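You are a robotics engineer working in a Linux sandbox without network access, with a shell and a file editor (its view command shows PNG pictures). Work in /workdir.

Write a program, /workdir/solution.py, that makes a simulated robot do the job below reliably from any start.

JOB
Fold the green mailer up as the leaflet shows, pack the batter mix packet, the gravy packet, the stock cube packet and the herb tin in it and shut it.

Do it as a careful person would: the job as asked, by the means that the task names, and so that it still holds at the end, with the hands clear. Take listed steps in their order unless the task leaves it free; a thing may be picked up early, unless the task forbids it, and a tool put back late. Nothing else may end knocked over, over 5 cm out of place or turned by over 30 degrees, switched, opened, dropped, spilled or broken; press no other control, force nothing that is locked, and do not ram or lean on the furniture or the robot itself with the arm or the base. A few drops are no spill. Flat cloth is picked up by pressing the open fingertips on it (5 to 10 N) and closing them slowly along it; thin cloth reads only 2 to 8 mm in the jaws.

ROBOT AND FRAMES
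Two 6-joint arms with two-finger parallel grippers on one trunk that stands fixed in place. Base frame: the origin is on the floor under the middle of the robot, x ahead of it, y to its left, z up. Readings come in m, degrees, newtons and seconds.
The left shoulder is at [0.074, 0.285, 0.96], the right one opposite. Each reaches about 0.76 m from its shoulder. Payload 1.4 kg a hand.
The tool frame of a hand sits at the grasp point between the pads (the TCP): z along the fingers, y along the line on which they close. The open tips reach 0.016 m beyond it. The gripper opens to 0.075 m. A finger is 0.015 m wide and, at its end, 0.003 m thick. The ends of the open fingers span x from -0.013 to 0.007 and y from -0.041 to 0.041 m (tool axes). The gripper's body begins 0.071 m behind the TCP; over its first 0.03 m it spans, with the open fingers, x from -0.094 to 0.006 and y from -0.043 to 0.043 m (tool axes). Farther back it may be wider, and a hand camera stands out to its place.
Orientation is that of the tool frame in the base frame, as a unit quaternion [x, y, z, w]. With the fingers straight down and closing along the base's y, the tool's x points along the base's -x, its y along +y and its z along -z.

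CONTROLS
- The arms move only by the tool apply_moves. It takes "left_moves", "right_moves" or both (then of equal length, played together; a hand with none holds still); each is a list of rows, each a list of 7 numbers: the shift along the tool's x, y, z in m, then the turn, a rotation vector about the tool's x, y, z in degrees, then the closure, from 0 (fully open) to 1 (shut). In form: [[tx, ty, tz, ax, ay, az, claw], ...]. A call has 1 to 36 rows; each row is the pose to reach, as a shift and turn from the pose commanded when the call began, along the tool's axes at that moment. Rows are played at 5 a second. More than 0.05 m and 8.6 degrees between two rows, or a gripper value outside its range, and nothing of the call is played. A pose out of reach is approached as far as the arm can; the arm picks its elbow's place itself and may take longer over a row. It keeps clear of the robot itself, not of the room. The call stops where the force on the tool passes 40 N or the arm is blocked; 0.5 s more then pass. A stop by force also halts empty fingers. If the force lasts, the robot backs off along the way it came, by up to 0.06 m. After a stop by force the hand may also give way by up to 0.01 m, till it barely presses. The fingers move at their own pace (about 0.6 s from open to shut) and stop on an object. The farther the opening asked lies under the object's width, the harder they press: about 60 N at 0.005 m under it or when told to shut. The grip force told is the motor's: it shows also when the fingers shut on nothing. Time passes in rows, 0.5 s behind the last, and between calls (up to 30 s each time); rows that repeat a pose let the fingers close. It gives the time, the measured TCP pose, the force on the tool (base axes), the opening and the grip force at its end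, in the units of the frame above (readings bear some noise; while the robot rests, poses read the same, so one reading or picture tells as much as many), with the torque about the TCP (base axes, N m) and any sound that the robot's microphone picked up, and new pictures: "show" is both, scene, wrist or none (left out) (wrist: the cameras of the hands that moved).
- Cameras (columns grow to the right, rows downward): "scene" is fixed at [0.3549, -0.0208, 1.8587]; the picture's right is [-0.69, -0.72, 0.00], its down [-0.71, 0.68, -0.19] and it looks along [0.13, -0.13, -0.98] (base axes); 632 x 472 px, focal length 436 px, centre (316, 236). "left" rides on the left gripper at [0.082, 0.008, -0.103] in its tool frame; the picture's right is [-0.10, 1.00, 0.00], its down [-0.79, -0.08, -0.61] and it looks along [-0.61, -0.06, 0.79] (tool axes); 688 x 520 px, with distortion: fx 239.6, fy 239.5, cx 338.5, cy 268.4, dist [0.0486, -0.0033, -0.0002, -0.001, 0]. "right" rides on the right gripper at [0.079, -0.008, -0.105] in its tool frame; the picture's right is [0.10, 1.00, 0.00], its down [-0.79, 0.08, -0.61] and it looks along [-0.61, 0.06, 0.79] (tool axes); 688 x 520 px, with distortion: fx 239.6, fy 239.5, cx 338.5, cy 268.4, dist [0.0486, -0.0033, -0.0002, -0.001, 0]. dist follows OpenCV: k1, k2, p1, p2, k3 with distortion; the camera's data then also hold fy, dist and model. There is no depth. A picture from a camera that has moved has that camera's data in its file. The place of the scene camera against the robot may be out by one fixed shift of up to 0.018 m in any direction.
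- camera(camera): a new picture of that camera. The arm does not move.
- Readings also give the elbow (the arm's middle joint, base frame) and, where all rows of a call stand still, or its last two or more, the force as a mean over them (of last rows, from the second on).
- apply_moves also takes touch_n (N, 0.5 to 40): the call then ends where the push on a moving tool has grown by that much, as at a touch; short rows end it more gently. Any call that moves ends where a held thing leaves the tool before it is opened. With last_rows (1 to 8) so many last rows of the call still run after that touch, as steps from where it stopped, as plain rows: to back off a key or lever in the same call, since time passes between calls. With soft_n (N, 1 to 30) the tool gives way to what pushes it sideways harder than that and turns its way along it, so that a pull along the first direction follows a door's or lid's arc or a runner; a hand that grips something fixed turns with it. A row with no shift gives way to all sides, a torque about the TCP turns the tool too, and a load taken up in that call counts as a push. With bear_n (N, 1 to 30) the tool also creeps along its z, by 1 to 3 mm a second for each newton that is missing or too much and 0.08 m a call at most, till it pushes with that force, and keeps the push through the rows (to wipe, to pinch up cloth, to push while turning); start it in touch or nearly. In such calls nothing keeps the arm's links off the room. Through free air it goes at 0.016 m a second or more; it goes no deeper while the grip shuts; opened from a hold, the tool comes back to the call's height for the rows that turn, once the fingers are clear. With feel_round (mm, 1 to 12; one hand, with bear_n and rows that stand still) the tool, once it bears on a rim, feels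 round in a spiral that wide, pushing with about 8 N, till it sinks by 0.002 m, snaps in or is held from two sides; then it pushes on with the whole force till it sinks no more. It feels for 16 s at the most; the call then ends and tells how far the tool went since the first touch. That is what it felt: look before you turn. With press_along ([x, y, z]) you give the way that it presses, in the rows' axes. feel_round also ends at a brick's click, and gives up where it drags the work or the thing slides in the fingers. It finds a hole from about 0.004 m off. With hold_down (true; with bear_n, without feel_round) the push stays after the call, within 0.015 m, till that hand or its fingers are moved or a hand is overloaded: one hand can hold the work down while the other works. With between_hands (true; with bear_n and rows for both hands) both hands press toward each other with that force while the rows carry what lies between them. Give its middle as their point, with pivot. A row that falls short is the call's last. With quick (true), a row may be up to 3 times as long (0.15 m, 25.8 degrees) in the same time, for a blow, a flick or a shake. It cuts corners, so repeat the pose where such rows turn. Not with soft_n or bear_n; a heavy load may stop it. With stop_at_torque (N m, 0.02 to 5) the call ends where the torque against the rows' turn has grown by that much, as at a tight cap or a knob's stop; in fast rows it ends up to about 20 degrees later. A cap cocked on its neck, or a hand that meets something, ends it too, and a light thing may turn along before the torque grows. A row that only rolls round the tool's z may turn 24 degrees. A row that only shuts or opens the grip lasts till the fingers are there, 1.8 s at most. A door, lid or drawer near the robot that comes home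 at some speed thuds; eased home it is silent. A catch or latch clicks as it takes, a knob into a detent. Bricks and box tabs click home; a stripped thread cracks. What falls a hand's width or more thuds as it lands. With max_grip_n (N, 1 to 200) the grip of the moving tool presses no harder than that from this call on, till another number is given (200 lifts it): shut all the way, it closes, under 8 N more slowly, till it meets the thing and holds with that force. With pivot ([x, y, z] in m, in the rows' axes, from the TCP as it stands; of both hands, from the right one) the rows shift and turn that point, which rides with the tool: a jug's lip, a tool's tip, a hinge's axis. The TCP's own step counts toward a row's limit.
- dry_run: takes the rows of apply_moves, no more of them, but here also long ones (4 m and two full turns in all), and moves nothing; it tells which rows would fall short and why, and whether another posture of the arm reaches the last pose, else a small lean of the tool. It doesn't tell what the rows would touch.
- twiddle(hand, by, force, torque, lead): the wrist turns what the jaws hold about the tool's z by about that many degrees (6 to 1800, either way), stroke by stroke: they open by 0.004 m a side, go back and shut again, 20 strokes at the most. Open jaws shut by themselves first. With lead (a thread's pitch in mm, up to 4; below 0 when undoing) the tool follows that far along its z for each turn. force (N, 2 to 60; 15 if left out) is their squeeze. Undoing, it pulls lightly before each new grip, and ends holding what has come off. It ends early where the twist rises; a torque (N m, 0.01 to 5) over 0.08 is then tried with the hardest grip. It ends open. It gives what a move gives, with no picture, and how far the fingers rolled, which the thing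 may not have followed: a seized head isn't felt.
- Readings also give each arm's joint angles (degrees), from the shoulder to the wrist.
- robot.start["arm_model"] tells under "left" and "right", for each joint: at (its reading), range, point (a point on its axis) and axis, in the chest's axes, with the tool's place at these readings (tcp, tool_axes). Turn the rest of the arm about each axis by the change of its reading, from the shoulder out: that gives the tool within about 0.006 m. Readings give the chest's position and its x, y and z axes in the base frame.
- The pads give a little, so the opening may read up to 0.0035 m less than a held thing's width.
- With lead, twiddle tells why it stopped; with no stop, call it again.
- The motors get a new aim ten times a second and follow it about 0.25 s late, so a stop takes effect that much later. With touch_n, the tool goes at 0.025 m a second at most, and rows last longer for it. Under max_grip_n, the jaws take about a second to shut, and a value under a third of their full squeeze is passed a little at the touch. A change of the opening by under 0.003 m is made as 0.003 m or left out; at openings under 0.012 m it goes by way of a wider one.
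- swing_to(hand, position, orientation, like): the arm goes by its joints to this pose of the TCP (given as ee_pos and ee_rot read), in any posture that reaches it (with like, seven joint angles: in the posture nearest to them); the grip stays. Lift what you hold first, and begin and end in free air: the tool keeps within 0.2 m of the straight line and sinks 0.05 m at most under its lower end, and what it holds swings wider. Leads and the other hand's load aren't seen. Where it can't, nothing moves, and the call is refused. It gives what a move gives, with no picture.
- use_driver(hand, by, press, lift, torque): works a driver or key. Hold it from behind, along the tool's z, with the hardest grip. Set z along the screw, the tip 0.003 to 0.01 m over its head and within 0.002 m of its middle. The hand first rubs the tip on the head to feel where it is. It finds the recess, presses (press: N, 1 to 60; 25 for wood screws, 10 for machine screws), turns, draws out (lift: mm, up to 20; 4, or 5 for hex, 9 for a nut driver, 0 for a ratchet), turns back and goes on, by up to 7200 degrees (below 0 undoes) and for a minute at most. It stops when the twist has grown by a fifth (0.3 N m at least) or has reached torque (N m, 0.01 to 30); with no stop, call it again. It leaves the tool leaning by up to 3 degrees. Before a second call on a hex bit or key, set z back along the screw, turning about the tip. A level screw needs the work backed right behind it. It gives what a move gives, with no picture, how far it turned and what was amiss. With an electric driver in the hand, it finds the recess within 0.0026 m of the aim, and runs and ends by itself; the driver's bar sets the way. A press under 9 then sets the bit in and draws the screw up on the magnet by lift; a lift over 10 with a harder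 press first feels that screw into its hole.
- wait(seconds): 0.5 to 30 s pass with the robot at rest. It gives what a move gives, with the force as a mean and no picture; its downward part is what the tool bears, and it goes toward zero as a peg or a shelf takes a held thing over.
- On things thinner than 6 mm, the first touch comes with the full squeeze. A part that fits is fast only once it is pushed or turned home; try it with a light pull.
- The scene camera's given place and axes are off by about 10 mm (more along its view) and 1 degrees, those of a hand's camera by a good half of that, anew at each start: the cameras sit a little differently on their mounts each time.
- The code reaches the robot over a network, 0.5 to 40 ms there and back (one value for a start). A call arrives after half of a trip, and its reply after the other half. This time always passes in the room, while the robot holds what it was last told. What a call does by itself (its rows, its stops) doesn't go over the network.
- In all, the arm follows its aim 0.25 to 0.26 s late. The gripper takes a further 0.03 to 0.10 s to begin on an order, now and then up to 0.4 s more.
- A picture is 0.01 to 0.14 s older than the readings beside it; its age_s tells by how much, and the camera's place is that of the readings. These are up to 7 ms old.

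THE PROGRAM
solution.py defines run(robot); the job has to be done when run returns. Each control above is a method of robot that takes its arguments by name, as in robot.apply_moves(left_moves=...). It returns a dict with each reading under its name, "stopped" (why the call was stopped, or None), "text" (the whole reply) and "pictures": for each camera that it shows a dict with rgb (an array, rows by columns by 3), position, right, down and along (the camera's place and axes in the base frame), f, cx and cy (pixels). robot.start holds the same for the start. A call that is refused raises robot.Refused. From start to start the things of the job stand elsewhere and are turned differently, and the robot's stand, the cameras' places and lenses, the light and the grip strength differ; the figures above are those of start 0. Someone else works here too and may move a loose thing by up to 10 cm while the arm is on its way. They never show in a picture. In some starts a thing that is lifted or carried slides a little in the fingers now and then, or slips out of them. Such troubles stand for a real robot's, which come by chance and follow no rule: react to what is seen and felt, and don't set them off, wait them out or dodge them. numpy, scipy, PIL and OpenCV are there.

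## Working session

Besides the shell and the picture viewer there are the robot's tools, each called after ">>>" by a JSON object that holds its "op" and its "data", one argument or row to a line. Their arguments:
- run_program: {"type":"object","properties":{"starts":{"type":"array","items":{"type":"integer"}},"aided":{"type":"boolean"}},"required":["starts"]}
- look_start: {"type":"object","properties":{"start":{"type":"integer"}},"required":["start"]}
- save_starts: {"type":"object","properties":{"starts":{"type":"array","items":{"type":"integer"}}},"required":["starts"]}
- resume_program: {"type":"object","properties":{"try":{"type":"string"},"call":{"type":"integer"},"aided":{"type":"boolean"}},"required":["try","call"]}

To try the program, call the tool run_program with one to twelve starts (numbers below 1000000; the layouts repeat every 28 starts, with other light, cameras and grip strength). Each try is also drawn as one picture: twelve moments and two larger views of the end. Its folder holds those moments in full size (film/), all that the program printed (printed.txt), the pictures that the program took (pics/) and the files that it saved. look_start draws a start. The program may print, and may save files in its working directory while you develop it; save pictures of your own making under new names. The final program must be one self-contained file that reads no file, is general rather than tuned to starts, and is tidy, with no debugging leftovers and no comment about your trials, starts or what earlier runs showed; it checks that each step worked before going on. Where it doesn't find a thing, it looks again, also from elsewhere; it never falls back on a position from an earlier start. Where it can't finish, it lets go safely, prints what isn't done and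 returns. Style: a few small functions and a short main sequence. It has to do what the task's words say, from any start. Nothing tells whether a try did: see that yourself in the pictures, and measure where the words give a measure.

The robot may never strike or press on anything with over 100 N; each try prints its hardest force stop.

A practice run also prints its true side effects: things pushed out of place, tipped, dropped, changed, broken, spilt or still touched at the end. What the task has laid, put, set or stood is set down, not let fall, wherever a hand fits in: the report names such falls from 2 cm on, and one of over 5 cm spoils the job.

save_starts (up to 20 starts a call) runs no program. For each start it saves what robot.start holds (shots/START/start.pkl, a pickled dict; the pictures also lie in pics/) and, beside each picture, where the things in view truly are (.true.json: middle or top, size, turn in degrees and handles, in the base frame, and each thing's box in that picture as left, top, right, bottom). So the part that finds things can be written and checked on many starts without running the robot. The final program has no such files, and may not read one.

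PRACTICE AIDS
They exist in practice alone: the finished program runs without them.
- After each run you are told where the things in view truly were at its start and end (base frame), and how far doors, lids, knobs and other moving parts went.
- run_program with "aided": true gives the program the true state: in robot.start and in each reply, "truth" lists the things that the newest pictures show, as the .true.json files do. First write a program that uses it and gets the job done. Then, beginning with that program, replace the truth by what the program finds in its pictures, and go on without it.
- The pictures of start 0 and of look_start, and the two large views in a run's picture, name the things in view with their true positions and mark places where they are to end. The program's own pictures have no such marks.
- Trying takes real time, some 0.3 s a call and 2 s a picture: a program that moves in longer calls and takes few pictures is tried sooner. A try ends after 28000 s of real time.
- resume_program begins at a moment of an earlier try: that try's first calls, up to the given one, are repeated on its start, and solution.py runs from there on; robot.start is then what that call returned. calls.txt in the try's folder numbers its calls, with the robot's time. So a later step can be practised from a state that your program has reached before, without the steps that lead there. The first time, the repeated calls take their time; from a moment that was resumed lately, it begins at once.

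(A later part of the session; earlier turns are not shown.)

```bash
cd /workdir; cat dev/ops.py
```

```text
from lib import *
def hd(a): return np.array([cosd(a),sind(a),0])
class Pinch:
    def __init__(p,b,h,A,d,roll,xl=0):
        p.b,p.h,p.d=b,h,d; p.s=1 if abs((roll+90-d+180)%360-180)<1 else -1
        p.ax=np.cross(hd(d),[0,0,1]); p.R0=rv(hd(d)*xl)@lean(roll); p.A=np.array([*A,2.0])
    def R(p,a): return rv(p.ax*a)@p.R0
    def mv(p,tag,*w,**k): return p.b.mv(tag,**{p.h:w if len(w)>1 else w[0]},**k)
    def gap(p): return p.b.r[p.h+'_finger_gap']*1000
    def start(p,N=14,grip=8):
        b,h,A=p.b,p.h,p.A; b.use(h,-p.s*37.5)
        if np.linalg.norm(b.aim[h][0][:2]-A[:2])>30 or Rot.from_matrix(b.aim[h][1].T@p.R0).magnitude()>0.9: b.jump(h,A+[0,0,90],p.R(-3))
        p.mv('over',A+[0,0,22],p.R(-3),0); p.mv('low',A+[0,0,10],None,None,step=6); b.settle(h,n=2)
        p.mv('down',A+[0,0,1],None,None,step=3)
        b.use(h,-p.s*20); p.mv('press',None,None,None,(0,0,-N),fstep=3)
        p.N,p.grip=N,grip
    def close(p):
        b,h=p.b,p.h
        b.play({h:[(*b.cmd[h],1)]*6},'close',max_grip_n=p.grip); p.anchor()
        p.mv('lat',None,None,None,-hd(p.d)*p.grip*.35-[0,0,p.N],hold=0)
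    def squeeze(p):
        b,h=p.b,p.h; W=[]
        for g in np.linspace(65,5,13):
            W.append((p.A+hd(p.d)*g/2+[0,0,1],p.R(0),1-(g-5)/75))
        b.use(h,0); p.mv('squeeze',W,max_grip_n=p.grip,hold=3)
    def anchor(p):
        b,h=p.b,p.h; b.pt[h]=np.array([-3,-p.s*p.gap()/2,16])/1000; b.aim[h]=(p.A,b.aim[h][1])
    def turn(p,a): p.mv(f'rot{a}',None,p.R(a),1,turn=3)
    def leave(p,a=0):
        b,h=p.b,p.h; b.play({h:[(*b.cmd[h],0)]*3},'open')
        p.mv('unload',None,None,None,(0,0,0),fstep=5,hold=0)
        p.mv('up',b.aim[h][0]+[0,0,30]+hd(p.d)*10,p.R(a*.6),None,hold=0); p.mv('up',b.aim[h][0]+[0,0,50],p.R(0),None)

def pinch(b,h,A,d,roll,rot,N=14,grip=8,xl=0):
    p=Pinch(b,h,A,d,roll,xl); p.start(N,grip); p.close()
    for a in (rot/2,rot): p.turn(a)
    p.leave(rot); b.o=b.frame()[0]
def reframe(b,o=None,yaw=None):
    o0,M0=b.o,b.M
    b.o=b.frame()[0] if o is None else np.array([*o,.74]); b.M=b.frame()[1] if yaw is None else rz(yaw)
    for h,(P,R) in b.aim.items(): b.aim[h]=(b.M.T@(o0+M0@P/1000-b.o)*1000,b.M.T@M0@R); b.F[h]=b.M.T@M0@b.F[h]
def goto(b,h,P,R,claw=None,tag='goto'):
    if np.linalg.norm(b.aim[h][0]-P)>150 or Rot.from_matrix(b.aim[h][1].T@R).magnitude()>0.9: b.jump(h,P,R)
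    b.mv(tag,**{h:(P,R,claw)},hold=1 if claw in(None,b.claw[h]) else 3)
def hold(b,h,P,R,N=16):
    b.use(h,0); P=np.array([*P,3.]); goto(b,h,P+[0,0,100],R,1)
    b.mv('over',**{h:(P+[0,0,12],None,None)}); b.mv('hold',step=4,fstep=4,**{h:[(P,None,None),(P,None,None,(0,0,-N))]})
def release(b,h,d=(0,0,90)):
    b.mv('release',fstep=6,**{h:[(None,None,None,(0,0,0)),(b.aim[h][0]+[0,0,12],None,None),(b.aim[h][0]+d,None,None)]})
def guard(f):
    def run(robot):
        try: f(robot)
        except Exception as e:
            import traceback; log('EXC',repr(e),[(x.name,x.lineno) for x in traceback.extract_tb(e.__traceback__)][1:4])
    return run
def raise_wall(b,h,A,d,roll,rot,N=14,grip=8,xl=0,tries=3):
    for k in range(tries):
        p=Pinch(b,h,A,d,roll,xl); p.start(N,grip); p.close(); a=0
        while a<rot and p.gap()>22:
            a=min(rot,a+11); p.anchor(); p.turn(a)
        up=p.gap()<=22; p.leave(a); b.o=b.frame()[0]
        if up: return True
def back_wall(b,top=143):
    h='left'; R=lean(130,40,64); b.use(h,37.5*np.sign((R.T@[0,0,-1])[1]))
    goto(b,h,(-165,170,100),R,0)
    hold(b,'right',(85,-25),lean(200,178,28),N=17)
    b.mv(left=((-165,170,20),None,None)); b.mv('down',step=5,track=2,left=((-160,175,4),None,None))
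    b.mv('under',step=8,track=3,left=((-108,212,4),None,None))
    def arc(a):
        az=np.interp(a,[10,50],[40,15]); return ((-105,66.5+145*cosd(a),3+145*sind(a)),lean(90+az,az,64),None)
    b.mv('arc',step=16,track=3,left=[arc(a) for a in np.arange(6,67,6)]); b.wait(3)
    b.mv('back',step=25,left=[arc(a) for a in(50,35,20)])
    b.mv('out',left=(b.aim[h][0]+[-80,-20,0],None,1)); b.use(h,0)
    def arc(a,X=-78):
        az=np.interp(a,[20,60,120],[25,10,0]); return ((X,66.5+120*cosd(a),3+120*sind(a)),lean(90+az,az,np.interp(a,[90,150],[58,45])),1)
    b.mv('pre',left=arc(7,-175)); b.mv('in',step=18,track=3,left=arc(7))
    b.mv('arc',step=18,track=3,left=[arc(a) for a in np.arange(15,104,8)]); b.wait(3)
    b.mv('back',step=25,left=[arc(a) for a in range(95,40,-10)])
    release(b,'right',(20,0,70)); b.o=b.frame()[0]; hold(b,'right',(163,-25),lean(100,180,34),N=17)
    for a0,a1 in((52,100),(108,top-4)): b.mv(f'arc{a1}',step=18,track=3,left=[arc(a) for a in np.linspace(a0,a1,7)])
    b.wait(4); b.mv('back',step=25,left=[arc(a) for a in range(top-15,68,-10)])
    b.mv('out',left=(b.aim[h][0]+[-110,0,20],lean(115,25,50),None))
    release(b,'right'); b.o=b.frame()[0]
def front_wall(b,top=139,X=-30):
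    h='left'; b.use(h,0); F0=angs(b)['F']
    def arc(a,f=0):
        R=slerp(lean(0,50,np.interp(a,[20,50],[6,13])),lean(0,45,25),np.clip((a-55)/80,0,1)); F=f*np.array([0,sind(a),cosd(a)])
        if a<=85: return (np.array([X,-66.5-65*cosd(a),1.5+65*sind(a)])+R[:,2]*13+[0,-4,0],R,1,F)
        return ((X,-66.5-54*cosd(a-4),1.5+54*sind(a-4)),R,1,F)
    P,R,_,_=arc(F0); P=P+[0,-10,0]
    b.mv(left=(P+[-10,0,60],R,1))
    hold(b,'right',(28,30),lean(100,170,40),N=18)
    b.mv('down',left=(P,R,None))
    for a0,a1 in((F0+3,50),(58,85),(95,110),(118,top)): b.mv(f'arc{a1}',step=12,track=2,cap=5,left=[arc(a,np.interp(a,[F0,F0+8,100,140],[0,3,3,5])) for a in np.linspace(a0,a1,4)])
    b.wait(4); b.mv('back',step=15,fstep=3,left=[arc(a) for a in(120,100,85,70)]+[(arc(70)[0]+np.array([0,-5,50]),None,None)])
    release(b,'right',(30,-20,110)); b.o=b.frame()[0]
from boxm import place
def slerp(Ra,Rb,f): return Ra@rv(f*Rot.from_matrix(Ra.T@Rb).as_rotvec(degrees=True))
def onp(n,x,y,off,ang):
    R,t=place(ang)[n]; return R@np.array([x,y,off])+t
def angs(b): return {**getattr(b,'A0',{}),**{v:b.truth[k]['now'] for k,v in SHORT.items() if k in b.truth},**eval('dict(%s)'%os.environ.get('ANG',''))}
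def base_hold(b,h,N=11):
    hold(b,h,*{'left':((-60,-8),lean(170,12,25)),'right':((70,0),lean(160,160,25))}[h],N)
def ear(b,n,E1=142,rho=24,e=44):
    s=-1 if n[0]=='L' else 1; y=-1 if n[1]=='F' else 1; h='left' if s<0 else 'right'; A=angs(b); W=[]
    o0,o1={'LBe':((110,15,38),(160,90,40)),'RBe':((90,180,42),(45,120,38)),'LFe':((170,0,10),(170,0,10)),'RFe':((180,180,30),(180,180,30))}[n]
    for E in np.linspace(-42,E1,13):
        W.append((onp(n,s*(105+e),y*(66.5+rho),-5,{**A,n:E}),slerp(lean(*o0),lean(*o1),max(0,E)/E1),1))
    b.use(h,0); P,R,_=W[0]; goto(b,h,P-R[:,2]*80+[0,0,20],R,1)
    b.mv('pre',step=20,**{h:[(P-R[:,2]*60,None,None),W[0]]})
    b.mv('ear90',step=14,turn=8,track=3,hold=0,**{h:W[1:10]}); b.mv('ear',step=14,turn=8,track=2,**{h:W[10:]}); b.wait(4)
    b.mv('back',step=20,turn=8,hold=0,**{h:W[-2:6:-1]+[(W[7][0]-W[7][1][:,2]*50+[0,0,25],None,None)]})
def roll_path(s,phi0,Y=-14,l=46):
    "(tip of the inner finger, R, gap)"
    n='RL'[s<0]; out=[]
    def pt(th,phi,al,g,off=-2): out.append((onp(n+'I',s*(180+l),Y,off,{n+'O':th,n+'T':max(0,phi-phi0)*90/(180-phi0),n+'I':phi-max(0,phi-phi0)*90/(180-phi0)}),rx(8)@lean(90,90+90*s,al),g))
    for th in np.arange(0,91,10): pt(th,phi0+th/90*max(15,60-phi0),np.interp(th+phi0,[22,110],[45,22]),np.interp(th,[30,90],[0,55]))
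    p1=phi0+max(15,60-phi0)
    for phi in np.linspace(p1,180,10)[1:]: pt(90,phi,np.interp(phi,[100,175],[22,0]),np.interp(phi,[90,110,135,160,180],[66,62,48,31,16]))
    return [(P-s*g/2*R[:,1],R,1-g/75) for P,R,g in out]
def side_wall(b,s):
    h='left' if s<0 else 'right'; n='RL'[s<0]; W=roll_path(s,angs(b)[n+'I']); P,R,_=W[0]; b.use(h,0)
    P0=np.array([P[0]+s*30,P[1],max(8,P[2]-12)]); goto(b,h,P0+[0,0,100],R,1)
    b.mv('pre',**{h:(P0+[0,0,12],None,None)}); b.mv('low',step=6,track=2,**{h:[(P0,None,None),(P0-[s*25,0,0],None,None)]},max_grip_n=15)
    for a,c in((1,4),(4,7),(7,10),(10,13),(13,15),(15,17),(17,19)): b.mv(f'roll{c}',step=12,turn=8,track=2,hold=0,**{h:W[a:c]})
    b.play({h:[(*b.cmd[h],1)]*6},'squeeze',max_grip_n=25)
def grip_front(b,h,F=84,N=6,X=60,tilt=25):
    s=-1 if h=='left' else 1; A=angs(b); b.use(h,0)
    def pose(F): return onp('F',s*X,-66.5-40,0,{'F':F}),rx(90-F)@lean(90+90*s,90+90*s,tilt)
    P,R=pose(A['F']); goto(b,h,P+[0,0,90],R,.5); b.mv('down',step=15,track=3,**{h:(P,R,None)})
    b.play({h:[(*b.cmd[h],1)]*6},'close',max_grip_n=50)
    b.mv('set',fstep=3,**{h:(*pose(F),None,(0,0,-N))})
def let_go(b,h,up=90):
    b.mv('unload',fstep=6,hold=0,**{h:(None,None,None,(0,0,0))}); b.play({h:[(*b.cmd[h],.6)]*3},'open')
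    b.mv('up',**{h:(b.aim[h][0]+[0,0,up],None,None)})
def carry(b,h,o,yaw=-90):
    P,R=b.aim[h]; F=b.F[h].copy(); reframe(b,o,yaw)
    b.mv('carry',step=12,turn=3,track=2,fstep=4,**{h:[(None,None,None,(0,0,-1)),(P,R,None,(0,0,-1)),(P,R,None,F)]})
def back_ear(b,s):
    h='left' if s<0 else 'right'; b.use(h,0)
    pts=[(185,135,70),(146,122,24),(148,88,24),(135,52,33),(103,30,38),(78,42,34),(67,56,30)]
    os_=[(120,30,46),(110,15,42),(110,12,42)]+[(120,35,36),(145,70,38),(160,90,40),(160,90,40)] if s<0 else [(90,180,42)]*3+[(75,150,32),(55,120,36),(45,110,38),(45,110,38)]
    W=[(np.array([s*p[0],p[1],p[2]],float),lean(*o),1) for p,o in zip(pts,os_)]
    goto(b,h,W[0][0]+[s*25,-20,30],W[0][1],1); b.mv('pre',step=20,hold=0,**{h:W[:2]})
    b.mv('ear90',step=14,turn=8,track=3,hold=0,**{h:W[2:5]}); b.mv('ear',step=12,turn=8,track=2,**{h:W[5:]}); b.wait(4)
    b.mv('back',step=20,turn=8,hold=0,**{h:[W[5],(W[4][0]+[s*15,0,5],W[4][1],1),(W[4][0]+[s*25,-35,70],None,1)]})
def hold_back(b,B=87,N=7):
    h='left'; A=angs(b); b.use(h,0)
    def pose(B): return onp('LBe',-105-42,66.5+27,0,{'B':B,'LBe':A['LBe']}),rx(B-87)@lean(90,90,38)
    P,R=pose(A['B']); R=lean(90,90,38); goto(b,h,P-R[:,2]*50+[0,0,30],R,.55); b.mv('down',step=15,track=3,**{h:(P,R,None)})
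    b.play({h:[(*b.cmd[h],1)]*6},'close',max_grip_n=8)
    b.mv('raise',step=5,track=2,verbose=True,**{h:[(pose(a)[0],None,None,(0,-2,-4)) for a in np.linspace(A['B'],B,3)[1:]]})
    b.mv('set',fstep=3,hold=3,max_grip_n=50,**{h:(None,None,None,(0,0,-N))})
def roll2(s,I0,Y=-10,beta=24,P=3,Q=2.5):
    n='RL'[s<0]; out=[]
    def pt(O,T,I,l,al,g,f=0):
        A={n+'O':O,n+'T':T,n+'I':I}; R,t=place(A)[n+'I']; Rt=rx(beta)@lean(90,90+90*s,al)
        out.append((R@[s*(180+l),Y,-2]+t-s*g/2*Rt[:,1],Rt,1-g/75,f*(R@[s*Q,0,P])))
    for O in np.arange(0,91,10): pt(O,O/9,I0+O/90*20,46-O/9,np.interp(O+I0,[22,110],[45,22]),np.interp(O,[30,90],[0,55]),np.interp(O,[0,90],[0,.4]))
    for T in np.arange(20,91,10): pt(90,T,I0+20,np.interp(T,[10,90],[36,54]),np.interp(T,[50,90],[22,12]),np.interp(T,[20,50,90],[60,68,56]),1)
    for I in np.linspace(I0+20,90,4)[1:]: pt(90,90,I,54,np.interp(I,[42,85],[12,0]),np.interp(I,[42,90],[56,14]),0)
    return out
def pinch2(b,h,E,d,roll,rot,N=16,grip=9,xl=0,over=5,leave=True,y=20,need=0):
    "E: point of the free edge"
    p=Pinch(b,h,np.array(E)-hd(d)[:2]*75,d,roll,xl); E=np.array([*E,0.]); u=hd(d); b.use(h,p.s*37.5); p.N,p.grip=N,grip
    if np.linalg.norm(b.aim[h][0][:2]-E[:2])>30 or Rot.from_matrix(b.aim[h][1].T@p.R0).magnitude()>0.9: b.jump(h,E+u*10+[0,0,90],p.R(-9))
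    p.mv('over',E+u*10+[0,0,18],p.R(-9),0,hold=2); p.mv('down',[(E+u*10,None,None),(None,None,None,(0,0,-3))],step=6,track=2,cap=1)
    p.mv('sweep',E-u*over,None,None,step=4,track=2,cap=2)
    p.mv('level',None,p.R(-2),None,turn=4,keep=True)
    b.use(h,-p.s*y); p.mv('press',None,None,None,(0,0,-N),fstep=4)
    p.A=E-u*(75+over)+[0,0,2]; p.close()
    if p.gap()<need: p.leave(0); b.o=b.frame()[0]; return None
    for a in np.linspace(0,rot,4)[1:].round(): p.turn(a)
    if leave: p.leave(rot); b.o=b.frame()[0]
    return p
def natural(b,h,P,roll=0,t0=0):
    p=b.o+b.M@np.array(P)/1000; d=p[:2]-[.06,.3 if h=='left' else -.3]; az=np.degrees(np.arctan2(d[1],d[0]))
    return b.M.T@lean(az+roll,az,max(t0,np.interp(np.hypot(*d),[.42,.62],[0,42])))
def slide(b,o,yaw=-90,sy=1):
    C={'left':np.array([-1,sy,0]),'right':np.array([1,-sy,0])}
    at=lambda h,e,z:C[h]*[166+e,64+e,0]+[0,0,z]
    for h in C: b.use(h,0); goto(b,h,at(h,28,100),natural(b,h,at(h,28,0)),1)
    b.mv('over',**{h:(at(h,28,15),None,None) for h in C})
    b.mv('down',step=6,track=2,cap=1,**{h:[(at(h,28,0),None,None),(None,None,None,(0,0,-2))] for h in C})
    b.mv('in',step=5,track=2,cap=2,**{h:(at(h,0,0),None,None) for h in C})
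    d=b.M.T@(np.array([*o,.74])-b.o)*1000; turn=yaw-np.degrees(np.arctan2(b.M[1,0],b.M[0,0]))
    T=lambda P,f:d*f+rz(turn*f)@P
    b.mv('slide',step=8,track=2,cap=2,**{h:[(T(at(h,0,0),f),natural(b,h,T(at(h,0,0),f)),None) for f in np.linspace(0,1,5)[1:]] for h in C})
    b.mv('out',step=8,**{h:[(T(at(h,10,2),1),None,None,(0,0,0)),(T(at(h,15,20),1),None,None)] for h in C})
    b.mv('up',**{h:(T(at(h,15,110),1),None,None) for h in C})
def back_wall2(b,top=143):
    h='left'; b.use(h,0)
    def arc(a,X=-78):
        az=np.interp(a,[20,60,120],[25,10,0]); return ((X,66.5+120*cosd(a),3+120*sind(a)),lean(90+az,az,np.interp(a,[90,150],[58,45])),1)
    P,R,_=arc(2,-185); goto(b,h,np.array(P)+[0,-20,90],R,1)
    grip_front(b,'right',X=75,tilt=30,F=angs(b)['F']); G=b.aim['right'][0].copy()
    b.mv('lift',step=12,fstep=4,right=[(None,None,None,(0,0,0)),(G+[0,0,70],None,None)]); b.both('lift')
    b.mv('pre',left=(np.array(P)+[0,-20,12],None,None)); b.mv('pre',step=6,track=2,left=(np.array(P)+[0,-20,0],None,None))
    b.mv('in',step=12,track=3,left=[arc(2,-135),arc(5,-100)])
    b.mv('lower',step=12,right=(G,None,None)); let_go(b,'right',60); b.both('low'); b.o=b.frame()[0]
    hold(b,'right',(85,-25),lean(200,178,28),N=17)
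    b.mv('arc',step=18,track=3,left=[arc(a) for a in np.arange(15,56,8)])
    b.mv('arc',step=18,track=3,left=[arc(a) for a in np.arange(63,104,8)]); b.wait(3)
    b.mv('back',step=25,left=[arc(a) for a in range(95,40,-10)])
    release(b,'right',(20,0,70)); b.o=b.frame()[0]; hold(b,'right',(163,-25),lean(100,180,34),N=17)
    for a0,a1 in((52,100),(108,top-4)): b.mv(f'arc{a1}',step=18,track=3,left=[arc(a) for a in np.linspace(a0,a1,7)])
    b.wait(4); b.mv('back',step=25,left=[arc(a) for a in range(top-15,68,-10)])
    b.mv('out',left=(b.aim[h][0]+[-110,0,20],lean(115,25,50),None))
    release(b,'right'); b.o=b.frame()[0]
def front_wall2(b,top=139,X=-30):
    h='left'; b.use(h,-37.5); F0=angs(b)['F']
    def arc(a,f=0):
        R=slerp(lean(0,45,6),lean(0,45,25),np.clip((a-45)/90,0,1)); k=np.interp(a,[15,70],[45,0]); F=f*np.array([0,sind(a+k),cosd(a+k)])
        if a<=85: return (np.array([X,-66.5-65*cosd(a),1.5+65*sind(a)])+R[:,2]*12+[0,-1,0],R,0,F)
        return ((X,-66.5-54*cosd(a-2),1.5+54*sind(a-2)),R,0,F)
    P,R,_,_=arc(F0); P=P+[0,-10,0]
    b.mv(left=(P+[-10,0,60],R,0))
    hold(b,'right',(40,30),lean(100,170,40),N=18)
    b.mv('down',step=12,track=3,left=(P,R,None)); b.mv('touch',step=5,fstep=2,left=(arc(F0)[0],None,None,(0,5,0)))
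    for a0,a1 in((F0+5,45),(55,85),(95,110),(118,top)): b.mv(f'arc{a1}',step=10,track=2,cap=5,left=[arc(a,np.interp(a,[30,60,100,140],[7,4,3,5])) for a in np.linspace(a0,a1,4)])
    b.wait(4); b.mv('back',step=15,fstep=3,left=[arc(a) for a in(120,100,85,70)]+[(arc(70)[0]+np.array([0,-5,50]),None,None)])
    release(b,'right',(30,-20,110)); b.o=b.frame()[0]
def edge_lift(b,s,holder,Y=-10,f=8,top=42):
    h='left' if s<0 else 'right'; b.use(h,0); R=lean(90,90+90*s,10); X=np.array([s,1,1]); F0=b.F[holder].copy()
    goto(b,h,X*(262,Y,90),R,1); b.mv('over',**{h:(X*(260,Y,14),None,None)})
    b.mv('down',step=5,track=2,cap=1,**{h:[(X*(260,Y,0),None,None),(None,None,None,(0,0,-2))]}); z=b.tipm(h)[0][2]
    b.mv('in',step=4,fstep=2,**{h:[(X*(246,Y,z),None,None,X*(-2,0,-2)),(None,None,None,X*(-f,0,-1.5))],holder:[(None,None,None),(None,None,None,F0+X*(f*.6,0,0))]})
    x=s*b.tipm(h)[0][0]
    for A in((3,6,10),(15,20,25),(31,37,top)):
        b.mv(f'lift{A[-1]}',step=6,hold=0,fstep=3,**{h:[(X*(x-135*(1-cosd(a)),Y,z+135*sind(a)),None,None,X*(-np.interp(a,[15,40],[f,3]),0,np.interp(a,[0,10,40],[0,2.5,1]))) for a in A],holder:[(None,None,None,F0+X*(np.interp(a,[15,40],[f,3])*.6,0,0)) for a in A]})
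def roll3(s,O0,Y=-12,beta=28):
    n='RL'[s<0]; out=[]
    def pt(O,T,I,l,al,g,f=0):
        A={n+'O':O,n+'T':T,n+'I':I}; R,t=place(A)[n+'I']; Rt=rx(beta)@lean(90,90+90*s,al)
        out.append((R@[s*(180+l),Y,-2]+t-s*g/2*Rt[:,1],Rt,1-g/75,f*R[:,2],A))
    for O in np.linspace(O0,90,8): pt(O,16,10,np.interp(O,[30,70],[52,40]),np.interp(O,[30,90],[22,25]),np.interp(O,[45,90],[0,40]),np.interp(O,[O0,50],[0,2]))
    for T in np.linspace(30,100,6): pt(90,T,10,40,np.interp(T,[50,100],[24,15]),np.interp(T,[20,80],[50,66]),np.interp(T,[20,40],[5,4]))
    for I in np.linspace(25,88,5): pt(90,np.interp(I,[50,88],[100,92]),I,np.interp(I,[10,55],[40,52]),np.interp(I,[10,75],[15,0]),np.interp(I,[10,40,60,88],[66,60,44,16]),3)
    return out
def side_wall3(b,s,O0):
    h='left' if s<0 else 'right'; W=[w[:4] for w in roll3(s,O0)]; P,R=W[0][:2]; b.use(h,0)
    b.mv('under',step=6,turn=5,track=3,fstep=3,hold=0,max_grip_n=15,**{h:W[0]})
    for a,c in((0,4),(4,8),(8,10),(10,12),(12,14),(14,15),(15,16),(16,17),(17,18),(18,19)): b.mv(f'roll{c}',step=10,turn=8,track=2,hold=0,**{h:W[a:c]})
    b.play({h:[(*b.cmd[h],1)]*8},'squeeze',max_grip_n=25)
def roll4(s,O0,Y=-10,beta=33,l0=15):
    n='RL'[s<0]; out=[]
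    def pt(O,T,I,l,al,g,f=0):
        A={n+'O':O,n+'T':T,n+'I':I}; R,t=place(A)[n+'I']; Rt=rx(beta)@lean(90,90+90*s,al)
        return (R@[s*(180+l),Y,-2]+t-s*g/2*Rt[:,1],Rt,1-g/75,f*R[:,2])
    out.append([pt(O,16,10,np.interp(O,[30,70],[52,40]),np.interp(O,[30,90],[22,25]),np.interp(O,[45,90],[0,40]),np.interp(O,[O0,50],[0,2])) for O in np.linspace(O0,90,8)])
    out.append([pt(90,30,10,38,24,50,4),pt(90,45,10,32,22,50,5),pt(90,60,10,24,20,50,6)])
    out.append([pt(90,75,8,l0+2,18,50,9)]); out.append([pt(90,90,8,l0,15,50,12)]); out.append([pt(90,105,8,l0,15,50,15)]); out.append([pt(90,115,8,l0,15,50,18)]*6)
    out.append([pt(90,105,15,30,15,56,6),pt(90,100,35,42,12,60,4)])
    out.append([pt(90,100,55,48,6,48,3),pt(90,95,75,48,0,30,3)])
    out.append([pt(90,92,88,48,0,16,3)])
    return out
def side_wall4(b,s,O0):
    h='left' if s<0 else 'right'; W=roll4(s,O0); b.use(h,0)
    b.mv('under',step=6,turn=5,track=3,fstep=3,hold=0,max_grip_n=15,**{h:W[0][0]})
    for i,w in enumerate(W): b.mv(f'roll{i}',step=10,turn=8,track=2,hold=0,**{h:w})
    b.play({h:[(*b.cmd[h],1)]*8},'squeeze',max_grip_n=25)
def press_ears(b,N=14):
    h='left'; A=angs(b); R=lean(180,0,50); b.use(h,0,x=-23,z=-2); g=66
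    def pose(B):
        Pb=onp('LBe',-105-34,126,0,{'B':B,'LBe':90}); return np.array([-106,Pb[1]-g/2-2,Pb[2]])
    goto(b,h,pose(A['B'])+[-20,0,70],R,1-g/75); b.mv('over',**{h:(pose(A['B'])+[0,0,10],None,None)}); b.both('e0')
    b.mv('touch',step=4,track=2,cap=1,**{h:[(pose(A['B']),None,None),(None,None,None,(0,0,-3))]}); b.both()
    b.mv('raise',step=4,track=2,cap=3,verbose=True,**{h:[(pose(a),None,None,(0,-1,-5)) for a in np.linspace(A['B'],91,3)[1:]]})
    b.mv('set',fstep=3,hold=3,**{h:(None,None,None,(0,0,-N))})
def press_top(b,s,N=(8,14,20)):
    h='left' if s<0 else 'right'; X=np.array([s,1,1]); R=lean(180,180,15) if s>0 else lean(180,0,20)
    b.mv('up',step=15,**{h:(X*(104,-22,100),rx(20)@lean(90),None)}); b.mv('turn',turn=8,**{h:(X*(104,-12,105),R,.5)}); b.both('p0')
    b.mv('down',step=6,track=2,cap=1,**{h:[(X*(102,-8,80),None,None),(X*(102,-8,70),None,None),(None,None,None,(0,0,-3))]}); b.both(f'p1{s}')
    for f in N: b.mv(f'press{f}',fstep=3,hold=2,keep=True,**{h:(None,None,None,(0,0,-f))})
def seat(b,s):
    h='left' if s<0 else 'right'; X=np.array([s,1,1]); R=rx(26)@lean(90)
    b.mv('loose',hold=2,**{h:(None,None,1-18/75,(0,0,0))})
    b.mv('up',step=10,track=2,**{h:(X*(105,-10,36),R,None)})
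    b.mv('seat',step=2,hold=2,max_grip_n=8,**{h:[(None,None,1),(X*(105,-10,22),None,1)]})
    b.mv('open',hold=2,**{h:(None,None,.5)})
def edge_lift2(b,s,holder,Y=-10,f=8):
    h='left' if s<0 else 'right'; b.use(h,0); R=lean(90,90+90*s,10); X=np.array([s,1,1]); F0=b.F[holder].copy()
    goto(b,h,X*(262,Y,90),R,1); b.mv('over',**{h:(X*(260,Y,14),None,None)})
    b.mv('down',step=5,track=2,cap=1,**{h:[(X*(260,Y,0),None,None),(None,None,None,(0,0,-2))]}); z=b.tipm(h)[0][2]
    b.mv('in',step=4,fstep=2,**{h:[(X*(246,Y,z),None,None,X*(-2,0,-2)),(None,None,None,X*(-f,0,-1.5))],holder:[(None,None,None),(None,None,None,F0+X*(f*.6,0,0))]})
    x=s*b.tipm(h)[0][0]
    for W in(((1,8,f,.7),(2,16,f,1.5),(4,26,f,2)),((8,37,f,1),(14,47,f,0)),((22,55,7,-1),(31,61,6,-1.5)),((42,65,5,-2),)*4):
        b.mv(f'lift{W[-1][0]}',step=6,hold=0,fstep=3,**{h:[(X*(x-dx,Y,z+dz),lean(90,90+90*s,10+dx/4),None,X*(-fx,0,fz)) for dx,dz,fx,fz in W],holder:[(None,None,None,F0+X*(w[2]*.6,0,0)) for w in W]})
    b.mv('off',step=10,fstep=5,**{h:[(b.aim[h][0]+X*(15,0,-20),None,None,(0,0,0)),(X*(262,Y,30),None,None)],holder:(None,None,None,F0)})
def roll5(s,T0,Y=-12,beta=28):
    n='RL'[s<0]; out=[]
    def pt(O,T,I,l,al,g,f=0):
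        A={n+'O':O,n+'T':T,n+'I':I}; R,t=place(A)[n+'I']; Rt=rx(beta*min(1,O/60))@lean(90,90+90*s,al)
        return (R@[s*(180+l),Y,-2]+t-s*g/2*Rt[:,1],Rt,1-g/75,f*R[:,2])
    out.append([pt(O,np.interp(O,[0,30],[T0,max(T0,35)]),np.interp(O,[0,15],[0,9]),42,np.interp(O,[0,70],[40,24]),0,np.interp(O,[0,20],[0,2.5])) for O in (0,10,20,30,45)])
    out.append([pt(O,max(T0,35),8,40,24,np.interp(O,[45,90],[0,40]),2.5) for O in (60,75,90)])
    out.append([pt(90,T,10,40,np.interp(T,[50,100],[24,15]),np.interp(T,[20,80],[50,66]),4) for T in (45,60,75,90)])
    out.append([pt(90,90,I,np.interp(I,[10,55],[40,52]),np.interp(I,[10,75],[15,0]),np.interp(I,[10,40,60,88],[66,60,44,16]),3) for I in (25,40,55,70,88)])
    return out
def side_wall5(b,s,T0):
    h='left' if s<0 else 'right'; W=roll5(s,T0); b.use(h,0); P,R=W[0][0][:2]; X=np.array([s,1,1])
    b.mv('pre',step=12,track=3,**{h:[(X*(262,P[1],max(8,P[2]-8)),R,1),(X*(240,P[1],max(8,P[2]-8)),R,1)]},max_grip_n=15)
    for i,w in enumerate(W): b.mv(f'roll{i}',step=10,turn=8,track=2,hold=0,**{h:w})
    b.mv('squeeze',hold=12,keep=False,max_grip_n=30,**{h:(None,None,1,(0,0,0))})
```

```bash
cd /workdir; cat dev/kin.py dev/boxm.py dev/col.py dev/cam.py dev/sh2.sh dev/mock.py; cat runs/072_start21/solution.py
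```

```text
import numpy as np
from scipy.spatial.transform import Rotation as Rot
np.set_printoptions(precision=4,suppress=True,linewidth=200)
def rv(v): return Rot.from_rotvec(np.radians(v)).as_matrix()
def rx(a): return rv([a,0,0])
def ry(a): return rv([0,a,0])
def rz(a): return rv([0,0,a])
DOWN=np.diag([-1.,1,-1])
LO=np.array([-148,-88,2,-88,2,-118.]); HI=np.array([173,118,175,88,178,118.])
Q0=np.array([0,0,90,90,90,0.])
def chain(hand):
    s=1 if hand=='left' else -1
    P=np.array([[.06,.3*s,-.0409],[.08,.3*s,0],[.08,.3*s,.264],[.325,.3*s,.324],[.3645,.3*s,.25],[.325,.3*s,.2147]])+[0,0,.96]
    A=np.array([[0,0,-s],[0,1,0],[0,1,0],[0,1,0],[s,0,0],[0,0,s]],float)
    return P,A,np.array([.281,.3*s,.0837+.96])
def rod(a,t):
    K=np.array([[0,-a[2],a[1]],[a[2],0,-a[0]],[-a[1],a[0],0]]); return np.eye(3)+np.sin(t)*K+(1-np.cos(t))*K@K
def fk(hand,q,full=False):
    P,A,tcp=chain(hand); R=np.eye(3); t=np.zeros(3); ps=[];ax=[]
    for i in range(6):
        ps.append(R@P[i]+t); ax.append(R@A[i])
        Ri=rod(A[i],np.radians(q[i]-Q0[i])); t=t+R@(P[i]-Ri@P[i]); R=R@Ri
    p=R@tcp+t
    if full: return p,R@DOWN,np.array(ps),np.array(ax)
    return p,R@DOWN
def jac(hand,q):
    p,R,ps,ax=fk(hand,q,True)
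    return np.r_[np.cross(ax,p-ps).T,ax.T]
def ik(hand,p,R,q=None):
    s=1 if hand=='left' else -1
    if q is None:
        az=np.degrees(np.arctan2(p[1]-.3*s,p[0]-.06)); q=np.array([-s*az,40,90,40,90,0.])
    q=np.array(q,float)
    for it in range(60):
        pp,RR,ps,ax=fk(hand,q,True)
        e=np.r_[p-pp,0.2*Rot.from_matrix(R@RR.T).as_rotvec()]
        if np.linalg.norm(e)<1e-5: break
        J=np.r_[np.cross(ax,pp-ps).T,0.2*ax.T]
        d=np.degrees(J.T@np.linalg.solve(J@J.T+1e-4*np.eye(6),e)); d*=min(1,20/np.abs(d).max())
        q=np.clip(q+d,LO,HI)
    return q,np.linalg.norm(e)
def q6(r,h): return np.delete(np.array(r[h+'_joint angles']),2)
def grav(h,q):
    p,R,ps,ax=fk(h,q,True)
    ms=[(1.2,(ps[1]+ps[2])/2,2),(1.0,(ps[2]+ps[3])/2,3),(0.45,ps[4],4),(0.4,ps[5],5),(0.6,p+R@[-0.04,0,-0.11],6)]
    return np.array([sum(m*9.81*np.cross(c-ps[i],[0,0,-1])@ax[i] for m,c,l in ms if l>i) for i in range(6)])
import numpy as np, cv2
from kin import *
def mirror(P): return [(-x,y) for x,y in P[::-1]]
def sym(P): return P+mirror(P)
EAR=[(105,69),(162,69),(166,73),(166,113.5),(141,126),(105,128.5)]
WING=[(96.5,133),(112,139),(125,149),(140,167),(152.3,188),(152.3,234),(96.5,254)]
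# name: parent, hinge point, direction from hinge into the panel, outline
PAN={'base':(None,None,None,sym([(108,-66.5),(108,66.5)])),
 'F':('base',(0,-66.5),(0,-1),sym([(0,-120.5),(7.4,-123.6),(10.5,-131),(105,-131),(105,-66.5)])),
 'B':('base',(0,66.5),(0,1),sym([(105,66.5),(105,131)])),
 'Lid':('B',(0,131),(0,1),sym([(96.5,131),(96.5,260.7)])),
 'Tuck':('Lid',(0,260.7),(0,1),sym([(92,260.7),(92,299),(89,309),(82,316),(72,319)]))}
for s,n in((1,'R'),(-1,'L')):
    m=lambda P:[(s*x,y) for x,y in (P if s>0 else P[::-1])]
    PAN[n+'Fe']=('F',(s*105,0),(s,0),m([(x,-y) for x,y in EAR[::-1]]))
    PAN[n+'Be']=('B',(s*105,0),(s,0),m(EAR))
    PAN[n+'W']=('Lid',(s*96.5,0),(s,0),m(WING))
    PAN[n+'O']=('base',(s*108,0),(s,0),m([(108,-67.3),(173.3,-67.3),(173.3,67.3),(108,67.3)]))
    PAN[n+'T']=(n+'O',(s*173.3,0),(s,0),m([(173.3,-63),(180,-63),(180,63),(173.3,63)]))
    PAN[n+'I']=(n+'T',(s*180,0),(s,0),m([(180,-63),(243,-60),(243,60),(180,63)]))
def place(ang):
    "panel -> (R,t): flat coordinates (z=0 at mid-plane) to mailer frame"
    T={}
    for n,(par,h,d,_) in PAN.items():
        if par is None: T[n]=(np.eye(3),np.array([0,0,1.5])); continue
        R0,t0=T[par]; h=np.array([*h,0.]); Rh=rv(np.cross([*d,0],[0,0,1])*ang.get(n,0)); T[n]=(R0@Rh,t0+R0@(h-Rh@h))
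    return T
def poly_dist(P,xy):
    P=np.array(P,float); A=P; Bq=np.roll(P,-1,0); d=Bq-A; w=xy[:,None]-A[None]
    t=np.clip((w*d).sum(-1)/((d*d).sum(-1)+1e-9),0,1); e=np.linalg.norm(w-t[...,None]*d,axis=-1).min(1)
    ins=(((A[:,1]>xy[:,None,1])!=(Bq[:,1]>xy[:,None,1]))&(xy[:,None,0]<A[:,0]+d[:,0]*w[...,1]/(d[:,1]+1e-12))).sum(1)%2==1
    return np.where(ins,0,e)
def card_dist(pts,rad,ang):
    out={}
    for n,(R,t) in place(ang).items():
        L=(pts-t)@R; out[n]=np.hypot(poly_dist(PAN[n][3],L[:,:2]),L[:,2])-1.5-rad
    return out
def cloud(g):
    "gripper spheres in the tool frame (mm): points, radii, part (0 finger, 1 rest)"
    P=[]
    for z in np.arange(16,-72,-4.):
        x0=np.interp(z,[-71,-54,-16,16],[-70,-58,-30,-8]); x1=np.interp(z,[-54,-16,16],[6,5,2]); th=np.interp(z,[-54,-16,16],[21,6,1.5])
        for x in np.linspace(x0,x1,int((x1-x0)/6)+2):
            for s in(1,-1): P+=[(x,s*g/2,z,0,0),(x,s*(g/2+th),z,0,0)]
    for z in(-71,-81,-91,-101):
        for x in np.linspace(-94,6,18):
            for y in np.linspace(-43,43,15):
                if z==-71 or abs(y)==43 or x in(-94,6): P.append((x,y,z,0,1))
    for z in np.arange(-110,-200,-15): P.append((-44,0,z,36,1))
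    P+=[(82,0,-110,25,1),(55,0,-105,15,1),(30,0,-100,15,1),(-44,0,-205,48,1)]
    P=np.array(P,float); return P[:,:3],P[:,3],P[:,4]
CL={}
def clearance(tip,R,ang,g=0,pt=(-3,0,16),skip=12):
    "smallest distances (finger beyond skip mm from the tip, rest) with the panel's name"
    if g not in CL: CL[g]=cloud(g)
    P,r,part=CL[g]; W=np.array(tip)+(P-pt)@R.T; D=card_dist(W,r,ang); D['table']=W[:,2]-r; res=[]
    for m in((part==0)&(P[:,2]<16-skip),part==1):
        k=min(D,key=lambda n:D[n][m].min()); res.append((k,int(round(D[k][m].min()))))
    return res
import pickle
from kin import *
CAP,XC=pickle.load(open('/workdir/dev/caps.pkl','rb'))
def frames(h,q):
    P,A,tcp=chain(h); R=np.eye(3); t=np.zeros(3); out=[]
    for i in range(6):
        Ri=rod(A[i],np.radians(q[i]-Q0[i])); t=t+R@(P[i]-Ri@P[i]); R=R@Ri; out.append((R,R@P[i]+t))
    out[5]=(R@DOWN,R@tcp+t); return out
def segs(h,q,c):
    Fr=frames(h,q); A=[];B=[];r=[]
    for k,(l,_,_,_,f) in enumerate(CAP):
        a,b,rr=XC[7*k:7*k+3],XC[7*k+3:7*k+6],XC[7*k+6]; R,t=Fr[l]
        for s in ((1,-1) if f else (1 if h=='left' else -1,)):
            m=np.array([1,s,1]); o=np.array([0,f*s*0.0375*(1-c),0]); A.append(t+R@(a*m+o)); B.append(t+R@(b*m+o)); r.append(rr)
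    return np.array(A),np.array(B),np.array(r)
def segdist(a,b,c,d):
    u=(b-a)[:,None]; v=(d-c)[None]; w=a[:,None]-c[None]
    A=(u*u).sum(-1)+1e-12;Bq=(u*v).sum(-1);C=(v*v).sum(-1)+1e-12;Dq=(u*w).sum(-1);E=(v*w).sum(-1)
    s=np.clip((Bq*E-C*Dq)/(A*C-Bq*Bq+1e-14),0,1); t=np.clip((Bq*s+E)/C,0,1); s=np.clip((Bq*t-Dq)/A,0,1)
    return np.linalg.norm(w+s[...,None]*u-t[...,None]*v,axis=-1)
def gap(ql,qr,cl=1,cr=1):
    a,b,r=segs('left',ql,cl); c,d,r2=segs('right',qr,cr); return (segdist(a,b,c,d)-r[:,None]-r2).min()
import numpy as np, cv2
def cam_pose(p): return np.array(p['position'],float),np.array([p['right'],p['down'],p['along']],float).T
def intr(p):
    return np.array([[p['f'],0,p['cx']],[0,p.get('fy',p['f']),p['cy']],[0,0,1.]]),np.array(p.get('dist',np.zeros(5)),float)
def proj(p,X,pose=None):
    c,R=pose or cam_pose(p); Y=(np.asarray(X,float)-c)@R; z=np.maximum(Y[...,2],1e-3); x,y=Y[...,0]/z,Y[...,1]/z
    K,d=intr(p); r2=np.minimum(x*x+y*y,6); k=1+d[0]*r2+d[1]*r2**2
    xd=x*k+2*d[2]*x*y+d[3]*(r2+2*x*x); yd=y*k+d[2]*(r2+2*y*y)+2*d[3]*x*y
    return np.stack([K[0,0]*xd+K[0,2],K[1,1]*yd+K[1,2]],-1)
def rectify(p,o,M,pose=None,x=(-.27,.27),y=(-.16,.35),res=0.0005,z=0.003):
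    X,Y=np.meshgrid(np.arange(x[0],x[1],res),np.arange(y[1],y[0],-res))
    uv=proj(p,o+np.stack([X,Y,np.full_like(X,z)],-1)@M.T,pose).astype(np.float32)
    return cv2.remap(p['rgb'],uv[...,0],uv[...,1],cv2.INTER_CUBIC)
def ray(p,uv,pose=None):
    c,R=pose or cam_pose(p); K,d=intr(p)
    n=cv2.undistortPoints(np.array(uv,float).reshape(-1,1,2),K,d).reshape(-1,2); v=np.c_[n,np.ones(len(n))]@R.T
    return c,v/np.linalg.norm(v,axis=1,keepdims=True)
def onplane(p,uv,z,pose=None):
    c,v=ray(p,uv,pose); return c+v*((z-c[2])/v[:,2:])
R=$(ls -d /workdir/runs/* | tail -1); echo $R; grep -v ' jump \| over \| low \| settle \| unload \| lat ' $R/log.txt | sed -E 's/ [A-Za-z]+=-?[01](\.[0-9])?\b( |$)/ /g; s/ [A-Za-z]+=-?[01](\.[0-9])?\b( |$)/ /g; s/ [A-Za-z]+=-?[01](\.[0-9])?\b( |$)/ /g; s/ r\([-0-9 ]*\) F/ F/g' | cut -c1-260 | awk '/PLATFORM|SHORT/{n++; if(n>4) next} {print}' | tail -n ${1:-200}
"""offline kinematic check of solution.py: python3 dev/mock.py START"""
import sys,os,pickle,json,runpy,numpy as np
sys.path.insert(0,'/workdir/dev')
from kin import *
class Mock:
    class Refused(Exception): pass
    def __init__(s,st):
        s.start=pickle.load(open(f'/workdir/shots/{st}/start.pkl','rb'))
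        s.truth=json.load(open(f'/workdir/shots/{st}/pics/000_scene.true.json'))['things']; s.start['truth']=s.truth
        if len(sys.argv)>2:
            s.start.update(pickle.load(open(sys.argv[2],'rb'))); s.truth=s.start['truth']
        s.q={h:q6(s.start,h) for h in('left','right')}; s.P={h:fk(h,s.q[h]) for h in s.q}; s.c={h:0 for h in s.q}; s.t=0; s.n=0
    def reply(s):
        r=dict(s.start); r['clock']=s.t
        for h in s.q:
            p,R=fk(h,s.q[h]); r[h+'_ee_pos']=list(p); r[h+'_ee_rot']=list(Rot.from_matrix(R).as_quat()); r[h+'_joint angles']=list(np.insert(s.q[h],2,0)); r[h+'_finger_gap']=0.075*(1-s.c[h])
        return r
    def apply_moves(s,**kw):
        s.n+=1
        for h in s.q:
            rows=kw.get(h+'_moves')
            if rows is None: continue
            assert 1<=len(rows)<=36
            p0,R0=s.P[h]; worst=0
            for row in rows:
                p,R=p0+R0@np.array(row[:3]),R0@rv(row[3:6])
                if np.linalg.norm(p-s.P[h][0])>0.05*(3 if kw.get('quick') else 1) or Rot.from_matrix(R.T@s.P[h][1]).magnitude()>np.radians(8.6*(3 if kw.get('quick') else 1)): print('ROW TOO LONG',s.n,h)
                assert 0<=row[6]<=1
                s.q[h],e=ik(h,p,R,s.q[h]); s.P[h]=(p,R); s.c[h]=row[6]
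                if e>worst: worst=e; wq=s.q[h]
            if worst>0.001: print('short',s.n,h,round(worst,4),wq.round())
        s.t+=0.5+0.2*len(rows or kw.get('left_moves')); return s.reply()
    def swing_to(s,hand,position,orientation,like=None):
        s.n+=1; s.P[hand]=(np.array(position),Rot.from_quat(orientation).as_matrix()); s.q[hand],e=ik(hand,*s.P[hand],None if like is None else np.delete(like,2))
        if e>0.001: print('swing short',s.n,hand,round(e,4),s.q[hand].round())
        return s.reply()
    def wait(s,seconds): s.n+=1; return s.reply()
    def camera(s,camera): s.n+=1; return {'pictures':{camera:s.start['pictures'][camera]},'truth':s.truth}
os.makedirs('/tmp/mock',exist_ok=True); os.chdir('/tmp/mock')
if os.path.exists('log.txt'): os.remove('log.txt')
m=Mock(int(sys.argv[1])); runpy.run_path('/workdir/solution.py')['run'](m); print('mock done',m.n,'calls',round(m.t),'s')
import sys,time; sys.path.insert(0,'/workdir/dev')
from ops import *
PL=((-170,-10,170),lean(140,12,35),1); PR=((200,-40,150),lean(160,170,35),1)
@guard
def run(robot):
    b=Bot3(robot,'/workdir/runs/064_start21/st/171.pkl'); h='left'; b.A0=dict(F=87,B=75)
    arc=lambda a,f:((-30,-66.5-54*cosd(a-2),1.5+54*sind(a-2)),None,0,f*np.array([0,sind(a),cosd(a)]))
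    for k,f in enumerate((7,9,11,13,15)):
        b.mv('more',step=4,hold=3,keep=True,left=arc(150,f))
        if angs(b)['F']>149: break
    b.wait(4); b.mv('back',step=15,fstep=4,left=[arc(a,0) for a in(130,100,85,70)]+[(arc(70,0)[0]+np.array([0,-5,50]),None,None)])
    release(b,'right',(30,-20,110)); reframe(b); b.mv(left=((-60,-20,160),None,0)); b.both('s0')
    b.mv(right=((220,-40,150),None,None))
    pinch(b,h,(-88,208),180,90,48,xl=-20,grip=10); b.both()
    if angs(b)['LW']<15: return
    back_wall(b); reframe(b); b.mv(left=PL,right=PR); b.both('s1')
    grip_front(b,'left',F=88,X=85,tilt=33); carry(b,'left',(.385,.164)); b.both(); reframe(b)
    ear(b,'RFe',152); b.both(); reframe(b); back_ear(b,1); b.mv(right=PR); b.both('s2')
    let_go(b,'left'); b.mv(left=PL); reframe(b)
    grip_front(b,'right',F=88,X=73,tilt=30); b.both(); reframe(b)
    ear(b,'LFe',152); b.both(); reframe(b); back_ear(b,-1); b.both('s3'); reframe(b)
    hold_back(b,N=14); let_go(b,'right'); b.mv(right=((220,-20,150),lean(90,180,35),1)); b.both('s4'); reframe(b)
    edge_lift(b,1,'left')
    if angs(b)['RO']<10: return
    side_wall3(b,1,32); b.both('s6')
    b.mv('unload',right=(None,None,None,(0,0,0)))
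    b.play({'right':[(*b.cmd['right'],.5)]*4},'open'); b.both('s7')
```

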